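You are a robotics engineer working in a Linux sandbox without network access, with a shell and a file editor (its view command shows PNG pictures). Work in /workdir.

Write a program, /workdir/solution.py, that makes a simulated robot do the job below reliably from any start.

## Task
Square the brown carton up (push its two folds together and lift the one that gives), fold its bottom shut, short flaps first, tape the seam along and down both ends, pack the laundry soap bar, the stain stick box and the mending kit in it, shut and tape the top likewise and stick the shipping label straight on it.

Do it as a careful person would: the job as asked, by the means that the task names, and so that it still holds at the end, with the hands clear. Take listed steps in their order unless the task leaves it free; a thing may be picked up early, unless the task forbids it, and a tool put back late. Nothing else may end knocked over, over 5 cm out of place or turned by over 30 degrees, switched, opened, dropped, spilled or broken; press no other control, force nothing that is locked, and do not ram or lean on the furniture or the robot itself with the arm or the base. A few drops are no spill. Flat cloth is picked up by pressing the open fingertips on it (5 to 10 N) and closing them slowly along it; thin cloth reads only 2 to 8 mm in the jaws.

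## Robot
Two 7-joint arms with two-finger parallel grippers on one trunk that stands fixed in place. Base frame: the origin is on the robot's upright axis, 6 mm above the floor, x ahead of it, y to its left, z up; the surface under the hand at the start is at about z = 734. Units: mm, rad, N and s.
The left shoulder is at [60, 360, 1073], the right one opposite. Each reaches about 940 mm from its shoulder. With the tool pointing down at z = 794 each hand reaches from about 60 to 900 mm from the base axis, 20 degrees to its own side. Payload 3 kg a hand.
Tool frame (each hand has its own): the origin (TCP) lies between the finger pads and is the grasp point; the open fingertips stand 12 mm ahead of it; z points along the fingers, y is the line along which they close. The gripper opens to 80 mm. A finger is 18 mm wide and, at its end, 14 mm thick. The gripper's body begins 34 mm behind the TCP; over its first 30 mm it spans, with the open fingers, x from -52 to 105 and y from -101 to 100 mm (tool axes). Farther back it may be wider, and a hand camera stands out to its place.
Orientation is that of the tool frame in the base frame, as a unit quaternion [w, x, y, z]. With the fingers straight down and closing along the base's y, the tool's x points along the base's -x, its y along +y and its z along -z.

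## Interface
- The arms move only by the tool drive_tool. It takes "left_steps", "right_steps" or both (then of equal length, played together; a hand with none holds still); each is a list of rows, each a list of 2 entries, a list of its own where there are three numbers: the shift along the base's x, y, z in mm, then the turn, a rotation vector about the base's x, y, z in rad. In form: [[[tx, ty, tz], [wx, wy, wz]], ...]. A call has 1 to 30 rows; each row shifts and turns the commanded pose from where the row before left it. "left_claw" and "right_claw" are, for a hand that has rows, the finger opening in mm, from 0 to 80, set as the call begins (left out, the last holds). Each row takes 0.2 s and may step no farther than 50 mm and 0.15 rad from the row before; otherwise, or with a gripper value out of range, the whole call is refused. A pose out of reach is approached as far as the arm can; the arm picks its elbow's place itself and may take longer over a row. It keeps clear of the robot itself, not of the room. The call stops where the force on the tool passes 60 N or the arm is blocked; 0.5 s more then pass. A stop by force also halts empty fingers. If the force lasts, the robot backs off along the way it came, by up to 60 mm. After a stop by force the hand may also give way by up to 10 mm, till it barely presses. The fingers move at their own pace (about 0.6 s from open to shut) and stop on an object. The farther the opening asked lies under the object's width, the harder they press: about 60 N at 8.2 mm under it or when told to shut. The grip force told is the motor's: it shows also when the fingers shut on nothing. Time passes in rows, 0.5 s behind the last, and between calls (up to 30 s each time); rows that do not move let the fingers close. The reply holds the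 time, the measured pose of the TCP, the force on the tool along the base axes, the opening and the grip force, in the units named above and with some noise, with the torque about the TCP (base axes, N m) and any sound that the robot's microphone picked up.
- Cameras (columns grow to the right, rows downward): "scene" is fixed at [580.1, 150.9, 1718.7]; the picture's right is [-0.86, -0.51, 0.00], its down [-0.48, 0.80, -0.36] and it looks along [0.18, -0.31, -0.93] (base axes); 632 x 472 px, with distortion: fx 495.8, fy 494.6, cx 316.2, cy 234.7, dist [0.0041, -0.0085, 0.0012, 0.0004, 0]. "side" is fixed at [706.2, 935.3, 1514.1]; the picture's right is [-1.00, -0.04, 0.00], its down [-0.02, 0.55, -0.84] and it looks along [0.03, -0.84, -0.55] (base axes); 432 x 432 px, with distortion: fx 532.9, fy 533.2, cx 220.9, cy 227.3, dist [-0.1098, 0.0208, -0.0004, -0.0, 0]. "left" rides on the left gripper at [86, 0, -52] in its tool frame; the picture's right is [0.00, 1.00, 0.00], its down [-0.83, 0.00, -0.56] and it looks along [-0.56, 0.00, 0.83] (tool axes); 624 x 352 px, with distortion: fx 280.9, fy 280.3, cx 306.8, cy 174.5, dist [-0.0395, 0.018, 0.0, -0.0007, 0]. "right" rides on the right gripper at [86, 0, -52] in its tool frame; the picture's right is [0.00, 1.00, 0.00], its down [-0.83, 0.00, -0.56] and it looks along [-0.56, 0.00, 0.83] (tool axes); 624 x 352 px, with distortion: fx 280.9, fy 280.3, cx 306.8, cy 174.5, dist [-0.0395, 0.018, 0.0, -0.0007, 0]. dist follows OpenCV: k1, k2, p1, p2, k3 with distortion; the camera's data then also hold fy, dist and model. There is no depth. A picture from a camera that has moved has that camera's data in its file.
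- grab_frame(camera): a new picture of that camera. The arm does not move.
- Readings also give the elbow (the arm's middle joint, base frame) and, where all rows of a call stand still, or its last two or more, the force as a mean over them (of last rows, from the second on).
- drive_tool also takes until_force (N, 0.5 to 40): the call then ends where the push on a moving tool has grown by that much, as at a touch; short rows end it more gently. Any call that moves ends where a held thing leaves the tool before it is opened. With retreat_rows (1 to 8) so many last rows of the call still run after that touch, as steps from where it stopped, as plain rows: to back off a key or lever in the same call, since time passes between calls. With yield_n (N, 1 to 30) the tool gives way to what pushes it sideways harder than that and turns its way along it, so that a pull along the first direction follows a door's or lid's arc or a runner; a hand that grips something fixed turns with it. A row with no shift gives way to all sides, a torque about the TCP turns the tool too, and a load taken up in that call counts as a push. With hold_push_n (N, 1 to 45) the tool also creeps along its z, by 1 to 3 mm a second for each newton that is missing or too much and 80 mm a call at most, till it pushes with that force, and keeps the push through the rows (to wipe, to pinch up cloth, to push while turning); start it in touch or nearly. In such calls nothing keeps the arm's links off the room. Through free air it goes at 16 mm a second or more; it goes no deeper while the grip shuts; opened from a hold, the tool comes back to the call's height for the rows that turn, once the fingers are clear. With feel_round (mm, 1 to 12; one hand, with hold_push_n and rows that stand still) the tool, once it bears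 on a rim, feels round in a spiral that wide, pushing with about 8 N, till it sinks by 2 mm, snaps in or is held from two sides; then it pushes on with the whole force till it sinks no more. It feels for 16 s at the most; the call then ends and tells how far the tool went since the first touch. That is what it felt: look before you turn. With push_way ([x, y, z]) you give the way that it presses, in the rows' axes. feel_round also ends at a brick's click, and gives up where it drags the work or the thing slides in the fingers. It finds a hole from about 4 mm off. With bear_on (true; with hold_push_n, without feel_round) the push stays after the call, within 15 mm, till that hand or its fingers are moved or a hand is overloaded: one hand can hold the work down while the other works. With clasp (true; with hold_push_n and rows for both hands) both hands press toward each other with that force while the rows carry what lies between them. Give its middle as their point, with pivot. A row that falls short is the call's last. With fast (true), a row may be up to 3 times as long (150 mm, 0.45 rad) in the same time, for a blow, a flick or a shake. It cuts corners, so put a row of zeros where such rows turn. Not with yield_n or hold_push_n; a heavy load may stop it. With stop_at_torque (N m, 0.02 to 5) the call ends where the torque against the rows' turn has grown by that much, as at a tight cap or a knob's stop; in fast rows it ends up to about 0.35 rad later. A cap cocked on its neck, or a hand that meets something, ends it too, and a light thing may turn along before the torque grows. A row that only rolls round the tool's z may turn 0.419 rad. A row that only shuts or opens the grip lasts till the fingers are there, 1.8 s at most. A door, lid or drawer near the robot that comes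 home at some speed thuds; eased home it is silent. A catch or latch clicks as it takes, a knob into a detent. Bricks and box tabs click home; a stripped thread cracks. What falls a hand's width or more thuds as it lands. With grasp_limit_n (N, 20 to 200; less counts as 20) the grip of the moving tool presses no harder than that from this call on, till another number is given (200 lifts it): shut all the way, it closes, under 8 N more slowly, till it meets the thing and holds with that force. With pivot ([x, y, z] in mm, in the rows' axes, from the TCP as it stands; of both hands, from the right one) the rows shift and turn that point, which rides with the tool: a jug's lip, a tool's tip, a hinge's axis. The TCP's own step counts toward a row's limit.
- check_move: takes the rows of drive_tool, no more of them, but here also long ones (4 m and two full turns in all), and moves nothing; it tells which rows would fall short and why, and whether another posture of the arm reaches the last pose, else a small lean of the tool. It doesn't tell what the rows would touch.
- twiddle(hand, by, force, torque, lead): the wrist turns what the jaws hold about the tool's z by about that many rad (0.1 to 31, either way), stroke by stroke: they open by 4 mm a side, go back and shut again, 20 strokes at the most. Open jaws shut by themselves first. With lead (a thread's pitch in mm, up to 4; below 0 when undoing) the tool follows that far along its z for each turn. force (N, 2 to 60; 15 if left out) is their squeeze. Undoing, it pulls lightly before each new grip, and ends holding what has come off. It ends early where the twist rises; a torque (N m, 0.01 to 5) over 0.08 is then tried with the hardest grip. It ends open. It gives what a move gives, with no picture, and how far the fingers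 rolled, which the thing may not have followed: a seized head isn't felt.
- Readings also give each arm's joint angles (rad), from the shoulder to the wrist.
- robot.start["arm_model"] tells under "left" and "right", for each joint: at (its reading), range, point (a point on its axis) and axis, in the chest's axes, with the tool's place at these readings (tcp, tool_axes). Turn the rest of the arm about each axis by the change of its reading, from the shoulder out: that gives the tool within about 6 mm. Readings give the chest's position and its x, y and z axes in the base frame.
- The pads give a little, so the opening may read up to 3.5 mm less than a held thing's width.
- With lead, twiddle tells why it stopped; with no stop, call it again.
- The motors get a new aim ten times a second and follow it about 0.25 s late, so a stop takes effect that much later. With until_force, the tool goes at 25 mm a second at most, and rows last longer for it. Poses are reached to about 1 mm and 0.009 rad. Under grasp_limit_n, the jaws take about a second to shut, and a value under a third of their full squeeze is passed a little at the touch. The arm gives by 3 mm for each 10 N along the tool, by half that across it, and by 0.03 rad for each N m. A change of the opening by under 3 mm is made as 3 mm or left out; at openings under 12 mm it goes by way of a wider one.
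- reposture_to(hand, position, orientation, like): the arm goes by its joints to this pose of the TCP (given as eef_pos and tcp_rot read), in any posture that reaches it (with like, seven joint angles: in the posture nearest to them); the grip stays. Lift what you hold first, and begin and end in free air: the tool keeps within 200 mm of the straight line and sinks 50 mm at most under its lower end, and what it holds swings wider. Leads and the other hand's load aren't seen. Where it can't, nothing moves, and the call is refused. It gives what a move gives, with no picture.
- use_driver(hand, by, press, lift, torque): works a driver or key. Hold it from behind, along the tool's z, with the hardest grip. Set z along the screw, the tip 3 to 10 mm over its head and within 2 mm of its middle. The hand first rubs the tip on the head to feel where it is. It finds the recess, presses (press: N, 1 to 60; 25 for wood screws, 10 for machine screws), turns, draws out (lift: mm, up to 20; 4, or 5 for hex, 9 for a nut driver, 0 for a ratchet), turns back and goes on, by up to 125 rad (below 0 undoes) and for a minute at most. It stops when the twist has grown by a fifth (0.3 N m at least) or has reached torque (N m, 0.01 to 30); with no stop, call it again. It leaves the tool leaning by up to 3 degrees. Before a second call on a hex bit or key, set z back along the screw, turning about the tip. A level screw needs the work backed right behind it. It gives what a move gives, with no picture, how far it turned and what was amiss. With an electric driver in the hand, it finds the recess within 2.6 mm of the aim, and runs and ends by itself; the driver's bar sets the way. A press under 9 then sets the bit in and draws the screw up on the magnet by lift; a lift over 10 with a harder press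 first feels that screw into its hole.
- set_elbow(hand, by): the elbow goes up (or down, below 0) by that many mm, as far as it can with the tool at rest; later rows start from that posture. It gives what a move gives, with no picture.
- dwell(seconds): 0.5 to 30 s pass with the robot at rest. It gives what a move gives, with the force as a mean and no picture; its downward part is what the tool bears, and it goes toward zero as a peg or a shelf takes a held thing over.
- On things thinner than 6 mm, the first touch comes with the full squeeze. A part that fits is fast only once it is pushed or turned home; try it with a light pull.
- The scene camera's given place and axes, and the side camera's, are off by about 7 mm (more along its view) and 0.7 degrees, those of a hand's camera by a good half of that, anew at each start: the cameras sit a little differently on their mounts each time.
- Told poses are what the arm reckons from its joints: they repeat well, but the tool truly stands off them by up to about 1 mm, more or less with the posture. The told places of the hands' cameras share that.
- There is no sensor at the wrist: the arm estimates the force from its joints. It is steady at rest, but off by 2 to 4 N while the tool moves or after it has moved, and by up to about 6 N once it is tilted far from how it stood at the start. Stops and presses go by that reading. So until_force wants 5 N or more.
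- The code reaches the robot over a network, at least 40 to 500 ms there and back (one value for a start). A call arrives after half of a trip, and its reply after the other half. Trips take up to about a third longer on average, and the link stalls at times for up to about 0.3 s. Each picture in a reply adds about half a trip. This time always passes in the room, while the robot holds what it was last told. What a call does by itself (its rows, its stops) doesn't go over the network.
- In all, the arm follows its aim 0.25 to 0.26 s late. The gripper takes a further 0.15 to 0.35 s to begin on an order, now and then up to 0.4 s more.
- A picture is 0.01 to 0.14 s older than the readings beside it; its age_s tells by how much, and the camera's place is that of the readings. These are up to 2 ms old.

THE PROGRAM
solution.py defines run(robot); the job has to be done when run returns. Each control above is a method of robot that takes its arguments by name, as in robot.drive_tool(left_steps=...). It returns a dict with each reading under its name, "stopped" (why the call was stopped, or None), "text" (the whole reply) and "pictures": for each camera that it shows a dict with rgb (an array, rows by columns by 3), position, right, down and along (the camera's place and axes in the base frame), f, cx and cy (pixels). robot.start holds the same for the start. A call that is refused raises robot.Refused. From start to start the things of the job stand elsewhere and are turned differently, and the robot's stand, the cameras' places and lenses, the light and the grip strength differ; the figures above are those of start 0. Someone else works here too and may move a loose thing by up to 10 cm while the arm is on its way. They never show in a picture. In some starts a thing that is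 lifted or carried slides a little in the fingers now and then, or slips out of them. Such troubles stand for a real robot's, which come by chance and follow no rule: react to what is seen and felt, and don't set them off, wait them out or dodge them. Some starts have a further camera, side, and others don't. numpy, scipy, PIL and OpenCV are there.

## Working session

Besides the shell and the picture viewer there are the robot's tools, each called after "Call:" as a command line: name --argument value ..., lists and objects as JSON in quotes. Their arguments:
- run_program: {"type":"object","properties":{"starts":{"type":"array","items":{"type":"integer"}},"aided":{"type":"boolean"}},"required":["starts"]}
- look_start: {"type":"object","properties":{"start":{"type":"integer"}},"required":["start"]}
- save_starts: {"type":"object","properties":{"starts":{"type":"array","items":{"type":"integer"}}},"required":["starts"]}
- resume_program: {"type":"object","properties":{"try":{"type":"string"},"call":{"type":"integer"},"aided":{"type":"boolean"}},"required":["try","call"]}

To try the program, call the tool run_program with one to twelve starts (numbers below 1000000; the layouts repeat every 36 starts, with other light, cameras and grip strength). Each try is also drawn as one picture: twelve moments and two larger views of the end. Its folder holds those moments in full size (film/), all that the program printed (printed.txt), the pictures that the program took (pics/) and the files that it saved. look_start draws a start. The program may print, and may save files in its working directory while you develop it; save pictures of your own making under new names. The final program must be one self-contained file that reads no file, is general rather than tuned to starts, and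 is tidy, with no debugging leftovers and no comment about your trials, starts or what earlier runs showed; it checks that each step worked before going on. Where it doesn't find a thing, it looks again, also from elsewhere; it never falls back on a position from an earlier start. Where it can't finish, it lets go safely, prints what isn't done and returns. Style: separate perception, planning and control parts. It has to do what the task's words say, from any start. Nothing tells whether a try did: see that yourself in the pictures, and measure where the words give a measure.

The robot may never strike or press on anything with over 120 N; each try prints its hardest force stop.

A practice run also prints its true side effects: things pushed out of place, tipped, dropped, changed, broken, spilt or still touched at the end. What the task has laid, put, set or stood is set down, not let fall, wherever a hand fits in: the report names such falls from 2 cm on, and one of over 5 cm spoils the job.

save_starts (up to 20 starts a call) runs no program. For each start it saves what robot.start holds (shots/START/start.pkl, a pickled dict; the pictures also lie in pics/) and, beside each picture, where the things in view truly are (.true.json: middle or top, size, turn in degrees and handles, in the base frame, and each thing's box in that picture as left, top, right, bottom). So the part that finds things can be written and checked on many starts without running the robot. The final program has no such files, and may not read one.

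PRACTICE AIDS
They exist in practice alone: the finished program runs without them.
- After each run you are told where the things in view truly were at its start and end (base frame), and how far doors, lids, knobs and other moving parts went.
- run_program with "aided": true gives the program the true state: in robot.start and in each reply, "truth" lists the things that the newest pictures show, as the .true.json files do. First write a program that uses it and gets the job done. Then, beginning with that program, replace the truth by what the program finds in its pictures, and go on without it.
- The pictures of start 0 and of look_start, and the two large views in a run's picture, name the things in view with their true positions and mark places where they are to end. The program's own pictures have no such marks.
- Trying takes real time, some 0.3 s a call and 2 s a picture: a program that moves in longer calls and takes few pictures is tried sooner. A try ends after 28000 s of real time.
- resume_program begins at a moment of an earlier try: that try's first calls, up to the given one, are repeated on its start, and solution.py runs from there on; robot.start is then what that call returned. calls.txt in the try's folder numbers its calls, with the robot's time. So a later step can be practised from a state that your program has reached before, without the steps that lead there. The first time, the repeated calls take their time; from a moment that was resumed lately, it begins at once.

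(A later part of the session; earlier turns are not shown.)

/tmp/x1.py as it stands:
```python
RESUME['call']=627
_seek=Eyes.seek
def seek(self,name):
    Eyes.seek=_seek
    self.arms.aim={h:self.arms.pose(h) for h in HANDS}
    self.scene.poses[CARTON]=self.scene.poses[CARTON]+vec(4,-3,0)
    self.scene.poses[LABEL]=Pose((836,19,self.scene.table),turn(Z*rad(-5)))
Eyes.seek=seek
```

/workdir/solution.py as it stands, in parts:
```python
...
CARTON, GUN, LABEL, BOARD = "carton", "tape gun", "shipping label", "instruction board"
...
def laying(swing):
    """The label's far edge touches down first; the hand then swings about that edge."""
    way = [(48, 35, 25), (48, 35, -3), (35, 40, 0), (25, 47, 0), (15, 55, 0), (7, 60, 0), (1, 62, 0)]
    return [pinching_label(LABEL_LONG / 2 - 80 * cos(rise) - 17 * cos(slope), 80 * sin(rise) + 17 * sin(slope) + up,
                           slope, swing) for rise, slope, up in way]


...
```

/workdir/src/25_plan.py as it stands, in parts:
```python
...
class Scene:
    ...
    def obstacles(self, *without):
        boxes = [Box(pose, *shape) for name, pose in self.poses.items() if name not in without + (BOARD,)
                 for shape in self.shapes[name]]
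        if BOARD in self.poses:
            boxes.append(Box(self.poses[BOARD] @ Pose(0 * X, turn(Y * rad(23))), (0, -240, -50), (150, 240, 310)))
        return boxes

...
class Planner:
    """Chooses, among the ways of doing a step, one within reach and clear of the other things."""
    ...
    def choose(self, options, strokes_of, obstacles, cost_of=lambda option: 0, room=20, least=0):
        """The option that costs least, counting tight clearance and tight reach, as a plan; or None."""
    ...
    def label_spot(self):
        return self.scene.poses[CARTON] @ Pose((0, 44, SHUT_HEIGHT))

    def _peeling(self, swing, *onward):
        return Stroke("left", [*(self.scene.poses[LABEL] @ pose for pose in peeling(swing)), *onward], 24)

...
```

```bash
cd /workdir && cat >> /tmp/x1.py <<'E'
def labelling(self):
    return self.choose([-10],lambda swing: [self._peeling(swing, *(self.label_spot() @ pose for pose in laying(swing)))],self.scene.obstacles(CARTON, LABEL))
Planner.labelling=labelling
E
./build from=120_start2061:11 extra=/tmp/x1.py && python3 -c "import runpy; runpy.run_path('solution.py')" && echo ok; sed -n 1,125p src/25_plan.py
```

```text
resume 120_start2061 call 666
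ok


# ----------------------------------------------------------------------------
# Planning II: reach, clearance, and the choice of places and grips
# ----------------------------------------------------------------------------

NO_LOAD = np.zeros((0, 4))

# Poses that a hand (or, with no hand, a thing) goes through; load holds balls (x, y, z, radius) that go along.
Stroke = namedtuple("Stroke", "hand poses gap load", defaults=(80, NO_LOAD))
Plan = namedtuple("Plan", "option strokes")

HAND_BALLS = np.array(
    [(0, y, -59, 22) for y in range(-80, 81, 20)] + [(0, y, -80, 30) for y in range(-72, 73, 36)]
    + [(x, y, -47, 10) for x in (-10, 10) for y in (-91, 91)]
    + [(-40, y, z, 13) for y in (-6, 6) for z in (-58, -72)]
    + [(95, 0, -69, 19), (60, 0, -82, 12), (-50, -50, -130, 18)]
    + [(0, 0, z, 44) for z in (-140, -175, -210, -240)], float)
GUN_BALLS = vec((39, 9, 29, 58), (100, -35, 29, 32), (135, -42, 29, 32), (-135, -18, 29, 22))
HANGING_GUN_BALLS = vec((0, 0, 160, 100), (0, 0, 230, 100))
LABEL_BALLS = vec((-20, 0, 45, 25), (20, 0, 45, 25), (-20, 0, 90, 30), (20, 0, 90, 30))


def finger_balls(gap):
    return np.array([(0, side * (gap / 2 + out), z, radius) for side in (1, -1)
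                     for out, z, radius in ((7, 4, 9), (8, -9, 9.5), (12, -25, 13))])


def carried(balls, pose):
    return np.c_[pose(balls[:, :3]), balls[:, 3]]


def edge_balls(size, bottom):
    """Points along the edges of a box whose middle lies over the origin."""
    corners = block(*[(-side / 2, side / 2) for side in size[:2]], (bottom, bottom + size[2]))
    points = np.vstack([np.linspace(a, b, int(np.linalg.norm(b - a) / 25) + 2)
                        for a, b in itertools.combinations(corners, 2) if np.count_nonzero(a - b) == 1])
    return np.c_[points, np.full(len(points), 3.)]


class Box(namedtuple("Box", "pose low high rounding", defaults=(0,))):
    def distance(self, points):
        def outside(beyond):
            return np.linalg.norm(np.maximum(beyond, 0), axis=-1) + np.minimum(beyond.max(-1), 0)

        local = self.pose.local(points)
        beyond = np.maximum(self.low - local, local - self.high)
        return outside(np.stack([outside(beyond[..., :2]) - self.rounding, beyond[..., 2]], -1))


class Scene:
    """What is known of the table and the things on it."""

    def __init__(self):
        self.table = 740.
        self.top = None
        self.poses = {}
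        self.shapes = {name: [(size * (-.5, -.5, 0), size * (.5, .5, 1))] for name, size in GOODS.items()}
        self.shapes[CARTON] = [((-HALF_TUBE, RIGHT_FOLD, 0), (HALF_TUBE, LEFT_FOLD, 14))]
        self.shapes[GUN] = [((-153, -30, 0), (0, -6, 47)), (GUN_HUB * (1, 1, 0), GUN_HUB, 54),
                            ((50, -63, 0), (154, -18, 58))]
        self.shapes[LABEL] = [((-33, -60, 0), (85, 60, FEEDER_HEIGHT)), ((-65, -40, 70), (0, 40, 77))]

    def set_carton(self, pose, size):
        self.poses[CARTON] = pose
        self.shapes[CARTON] = [(np.multiply(size, (-.5, -.5, 0)), np.multiply(size, (.5, .5, 1)))]

    def obstacles(self, *without):
        boxes = [Box(pose, *shape) for name, pose in self.poses.items() if name not in without + (BOARD,)
                 for shape in self.shapes[name]]
        if BOARD in self.poses:
            boxes.append(Box(self.poses[BOARD] @ Pose(0 * X, turn(Y * rad(23))), (0, -240, -50), (150, 240, 310)))
        return boxes

    def over_table(self, point):
        return self.overhang(Pose(point), (0, 0)) < 40

    def in_the_open(self, point):
        """Whether a point lies over the table, and not at or behind the board."""
        x, y, _ = self.poses[BOARD].local(point) if BOARD in self.poses else -X
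        return self.over_table(point) and (x < 0 or abs(y) > 300)

    def overhang(self, pose, size):
        """How far a corner of that footprint reaches over the table's edge; below 0 where none does."""
        corners = pose(block((-size[0] / 2, size[0] / 2), (-size[1] / 2, size[1] / 2), [0]))
        return -min(cv2.pointPolygonTest(self.top, (x, y), True) for x, y, _ in corners)


class Arm:
    """The kinematics of one arm, for many postures at once."""

    EASY = vec(.2, -.1, .1, 2.2, 0, 1, 0)

    def __init__(self, start, hand):
        model, chest = start["arm_model"][hand], Pose(start["chest position"], np.array(start["chest axes"]).T)
        self.zero = np.array(model["at"])
        self.low, self.high = np.array(model["range"]).T
        self.points, self.axes = chest(model["point"]), np.array([chest.R @ unit(axis) for axis in model["axis"]])
        self.tool = chest @ Pose(model["tcp"], np.array(model["tool_axes"]).T)
        self.crosses = np.array([np.cross(np.eye(3), axis) for axis in self.axes])

    def forward(self, joints):
        """The tool's places and rotations, and a point on each joint's axis with that axis."""
        rotation, shift = np.tile(np.eye(3), (len(joints), 1, 1)), np.zeros((len(joints), 3))
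        points, ways = np.empty((2, len(joints), 7, 3))
        for k, cross in enumerate(self.crosses):
            points[:, k], ways[:, k] = rotation @ self.points[k] + shift, rotation @ self.axes[k]
            angle = (joints[:, k] - self.zero[k])[:, None, None]
            rotation = rotation @ (np.eye(3) + np.sin(angle) * cross + (1 - np.cos(angle)) * (cross @ cross))
            shift = points[:, k] - rotation @ self.points[k]
        return rotation @ self.tool.p + shift, rotation @ self.tool.R, points, ways

    def solve(self, places, rotations, joints, rounds):
        """Postures for the poses, found from the given ones, and their slack; the last joint is left free."""
        middle, half = (self.low + self.high) / 2, (self.high - self.low) / 2
        for left in range(rounds, -1, -1):
            tool, rotation, points, ways = self.forward(joints)
            miss = np.c_[(places - tool) / 300, rotvec(rotations @ rotation.transpose(0, 2, 1))]
            if not left:
                break
            rates = np.concatenate([np.cross(ways, tool[:, None] - points) / 300, ways], 2)
            jacobian = rates.transpose(0, 2, 1)
            ease = (.4 * ((joints - middle) / half) ** 7 * (1, 1, 1, 1, 1, 1, 0)
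                    + .03 * (joints - self.EASY) * (1, 1, 1, 0, 0, 0, 0))
            ease = -ease[..., None] * (left > 4)
```

Call:
resume_program --try "115_start2061" --call 627 --aided true

```text
start 2061: the program ran to its end; ended at 1738 s after 48 calls; force stops 0; side effects: none; picture: runs/122_start2061/film.png
truly, at the start (base frame, mm): brown carton middle [779.0, -243.0, 745.0], turned -98.0 degrees; laundry soap bar middle [642.0, -47.0, 760.0], turned 124.0 degrees; brown carton inside top [735.0, -237.0, 831.0], turned -98.0 degrees; stain stick box middle [631.0, 48.0, 761.0], turned -7.0 degrees; mending kit middle [745.0, -23.0, 757.0], turned -82.0 degrees; shipping label middle [837.0, 18.0, 818.0], turned -95.0 degrees; brown carton back bottom flap middle [662.0, -398.0, 755.0], turned to 0.0 degrees (shut 90.0, open 0.0); brown carton right bottom flap middle [660.0, -433.0, 748.0], turned to -0.0 degrees (shut 90.0, open 0.0); brown carton back wall middle [754.0, -411.0, 755.0], turned to 178.0 degrees (shut 90.0, open 0.0); brown carton front bottom flap middle [686.0, -230.0, 745.0], turned to 0.0 degrees (shut 90.0, open 0.0); brown carton right wall middle [749.0, -446.0, 748.0], turned to 2.0 degrees (shut 90.0, open 0.0); brown carton left bottom flap middle [695.0, -196.0, 752.0], turned to 0.0 degrees (shut 90.0, open 0.0); label feeder middle [863.0, 16.0, 780.0], turned -95.0 degrees; brown carton left wall middle [784.0, -208.0, 752.0], turned to 2.0 degrees (shut 90.0, open 0.0); brown carton back top flap middle [847.0, -425.0, 755.0], turned to 0.0 degrees (shut 90.0, open 0.0); brown carton right top flap middle [838.0, -459.0, 748.0], turned to -0.0 degrees (shut 90.0, open 0.0)
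truly, at the end (base frame, mm): brown carton middle [736.0, -50.0, 795.0], turned -14.0 degrees; shipping label middle [723.0, -93.0, 848.0], turned -104.0 degrees
truly, parts that move: brown carton back bottom flap turns from 90 (shut) to 0 (open) degrees: 0 at the start, 0 to 90 on the way, 90 at the end; brown carton right bottom flap turns from 90 (shut) to 0 (open) degrees: -0 at the start, -0 to -0 on the way, -0 at the end; brown carton back wall turns from 90 (shut) to 0 (open) degrees: 178 at the start, 92.2 to 178 on the way, 92.2 at the end; brown carton front bottom flap turns from 90 (shut) to 0 (open) degrees: 0 at the start, 0 to 0 on the way, 0 at the end; brown carton right wall turns from 90 (shut) to 0 (open) degrees: 2 at the start, 2 to 87.8 on the way, 87.8 at the end; brown carton left bottom flap turns from 90 (shut) to 0 (open) degrees: 0 at the start, 0 to 0 on the way, 0 at the end; brown carton left wall turns from 90 (shut) to 0 (open) degrees: 2 at the start, 2 to 87.8 on the way, 87.8 at the end; brown carton back top flap turns from 90 (shut) to 0 (open) degrees: 0 at the start, 0 to 90.2 on the way, 90.2 at the end
ALL DONE sim 1738s real 189s
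```

```bash
cd /workdir && Q=1 W=260 N=16 ./lg
```

```text
=== STEP 11 stick the label on call 627 real 0s cpu 0s
[628] 1629s _cross |l 741,28,834 F2,1,1 g23.6 q-0.3,1.1,0.8,1.7,-2.6,0.6,0.6
[629] 1630s travel |l 741,28,834 F2,1,1 g23.6 q-0.3,1.1,0.8,1.7,-2.6,0.6,0.6
[630] 1633s take_label |l 789,25,833 F0,1,1 g23.6 q-0.2,1.2,0.8,1.4,-2.6,0.5,0.5
[631] 1635s jaws |l 789,25,834 F2,-0,3 g0.5/14.6 q-0.2,1.2,0.8,1.4,-2.6,0.5,0.5
[632] 1640s take_label |l 768,26,921 F2,-0,0 g0.5/14.9 q-0.3,0.9,0.8,1.6,-2.4,0.5,0.4
[633] 1644s _cross |r 590,-285,1106 F1,-1,0 q-0.0,-0.1,0.1,2.1,0.1,1.0,-0.8
[634] 1646s travel |r 590,-285,1106 F0,-1,0 q-0.0,-0.1,0.1,2.1,0.1,1.0,-0.8
[635] snap<look PIC right carto:735,-50,795/-14/t90 bt=90 ft=90 lt=94 rt=90 bw=92 lw=88 rw=88
     fit_standing -> (714.6,-135.5,-14.1 -1.59 []) 
[636] 1652s _cross |l 707,-87,996 F1,1,1 g0.5/15.2 q-0.1,0.8,0.8,1.6,-1.9,0.4,0.1 |r 381,-601,1073 F0,-0,-1 q-0.5,-0.5,-0.2,2.5,-0.1,1.1,-0.6
[637] 1653s travel |l 706,-86,949 F2,1,0 g0.5/14.6 q-0.1,0.9,0.8,1.6,-2.1,0.4,0.2 |r 381,-601,1073 F0,-0,-0 q-0.5,-0.5,-0.2,2.5,-0.1,1.1,-0.6
[638] 1657s _cross |r 756,-176,1132 F-0,-1,0 q0.1,0.6,0.3,1.1,-0.2,1.5,-1.6
[639] 1659s travel |r 756,-175,1131 F0,-1,1 q0.1,0.6,0.3,1.1,-0.2,1.5,-1.6
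[640] snap<look PIC right carto:735,-50,795/-14/t90 bt=90 ft=90 lt=94 rt=90 bw=92 lw=88 rw=88
     held_label -> 4.0,0.1,-1.2 
```

```bash
cd /workdir && sed -i "s/=627/=628/" /tmp/x1.py && ./build from=120_start2061:11 extra=/tmp/x1.py && python3 -c "import runpy; runpy.run_path('solution.py')" && echo ok
```

```text
resume 120_start2061 call 666
ok
```

Call:
resume_program --try "115_start2061" --call 628 --aided true

```text
start 2061: the program ran to its end; ended at 1751 s after 49 calls; force stops 0; side effects: none; picture: runs/123_start2061/film.png
truly, at the start (base frame, mm): brown carton middle [779.0, -243.0, 745.0], turned -98.0 degrees; laundry soap bar middle [642.0, -47.0, 760.0], turned 124.0 degrees; brown carton inside top [735.0, -237.0, 831.0], turned -98.0 degrees; stain stick box middle [631.0, 48.0, 761.0], turned -7.0 degrees; mending kit middle [745.0, -23.0, 757.0], turned -82.0 degrees; shipping label middle [837.0, 18.0, 818.0], turned -95.0 degrees; brown carton back bottom flap middle [662.0, -398.0, 755.0], turned to 0.0 degrees (shut 90.0, open 0.0); brown carton right bottom flap middle [660.0, -433.0, 748.0], turned to -0.0 degrees (shut 90.0, open 0.0); brown carton back wall middle [754.0, -411.0, 755.0], turned to 178.0 degrees (shut 90.0, open 0.0); brown carton front bottom flap middle [686.0, -230.0, 745.0], turned to 0.0 degrees (shut 90.0, open 0.0); brown carton right wall middle [749.0, -446.0, 748.0], turned to 2.0 degrees (shut 90.0, open 0.0); brown carton left bottom flap middle [695.0, -196.0, 752.0], turned to 0.0 degrees (shut 90.0, open 0.0); label feeder middle [863.0, 16.0, 780.0], turned -95.0 degrees; brown carton left wall middle [784.0, -208.0, 752.0], turned to 2.0 degrees (shut 90.0, open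 0.0); brown carton back top flap middle [847.0, -425.0, 755.0], turned to 0.0 degrees (shut 90.0, open 0.0); brown carton right top flap middle [838.0, -459.0, 748.0], turned to -0.0 degrees (shut 90.0, open 0.0)
truly, at the end (base frame, mm): brown carton middle [737.0, -51.0, 795.0], turned -15.0 degrees; shipping label middle [723.0, -92.0, 848.0], turned -104.0 degrees
truly, parts that move: brown carton back bottom flap turns from 90 (shut) to 0 (open) degrees: 0 at the start, 0 to 90 on the way, 90 at the end; brown carton right bottom flap turns from 90 (shut) to 0 (open) degrees: -0 at the start, -0 to -0 on the way, -0 at the end; brown carton back wall turns from 90 (shut) to 0 (open) degrees: 178 at the start, 92.2 to 178 on the way, 92.2 at the end; brown carton front bottom flap turns from 90 (shut) to 0 (open) degrees: 0 at the start, 0 to 0 on the way, 0 at the end; brown carton right wall turns from 90 (shut) to 0 (open) degrees: 2 at the start, 2 to 87.8 on the way, 87.8 at the end; brown carton left bottom flap turns from 90 (shut) to 0 (open) degrees: 0 at the start, 0 to 0 on the way, 0 at the end; brown carton left wall turns from 90 (shut) to 0 (open) degrees: 2 at the start, 2 to 87.8 on the way, 87.8 at the end; brown carton back top flap turns from 90 (shut) to 0 (open) degrees: 0 at the start, 0 to 90.2 on the way, 90.2 at the end
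ALL DONE sim 1751s real 182s
```

```bash
cd /workdir && Q=1 W=260 N=16 ./lg
```

```text
=== STEP 11 stick the label on call 628 real 0s cpu 0s
[629] 1632s _cross |l 740,30,1033 F2,1,2 g23.6 q1.0,0.6,-0.6,1.9,0.0,-0.4,-1.1
[630] 1636s _reposture<_cross repost |l 740,30,1034 F2,1,1 g23.6 q1.3,0.8,-0.8,1.6,2.2,0.0,-3.0
[631] 1639s travel |l 740,30,834 F2,1,2 g23.6 q1.4,1.4,-1.1,1.5,2.7,0.3,-3.1
[632] 1642s take_label |l 788,25,833 F0,1,1 g23.6 q1.2,1.4,-1.0,1.3,2.6,0.2,-3.0
[633] 1644s jaws |l 789,25,835 F4,0,3 g0.5/14.9 q1.2,1.4,-1.0,1.3,2.6,0.2,-3.0
[634] 1649s take_label |l 767,26,922 F1,1,-0 g0.5/15.1 q1.3,1.1,-1.0,1.5,2.4,0.2,-3.0
[635] 1653s _cross |r 589,-285,1106 F-1,-1,1 q-0.0,-0.1,0.1,2.1,0.1,1.0,-0.8
[636] 1655s travel |r 590,-284,1106 F-0,-1,1 q-0.0,-0.1,0.1,2.1,0.1,1.0,-0.8
[637] snap<look PIC right carto:735,-50,795/-14/t90 bt=90 ft=90 lt=94 rt=90 bw=92 lw=88 rw=88
     fit_standing -> (714.6,-135.3,-14.1 -1.58 []) 
[638] 1660s _cross |l 706,-87,972 F-0,2,1 g0.4/14.8 q1.2,0.9,-0.6,1.5,1.9,0.0,-2.8 |r 380,-600,1074 F-0,0,0 q-0.5,-0.5,-0.2,2.5,-0.1,1.1,-0.6
[639] 1663s _reposture<_cross repost |l 706,-86,972 F1,1,-0 g0.4/14.6 q0.9,0.7,-0.4,1.8,-0.0,-0.3,-1.1
[640] 1665s travel |l 706,-86,950 F0,1,0 g0.4/14.7 q0.9,0.8,-0.4,1.8,-0.0,-0.3,-1.1 |r 381,-600,1074 F0,-1,0 q-0.5,-0.5,-0.2,2.5,-0.1,1.1,-0.6
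[641] 1669s _cross |r 756,-174,1132 F-2,-0,0 q0.1,0.6,0.3,1.1,-0.2,1.5,-1.6
[642] 1671s travel |r 756,-174,1132 F-0,-1,1 q0.1,0.6,0.3,1.1,-0.2,1.5,-1.6
```

```bash
cd /workdir && awk 'length>120' src/*.py; ./build && python3 -c "import runpy; runpy.run_path('solution.py')" && echo ok; cp -r src bak/src_124
```

```text
ok
```

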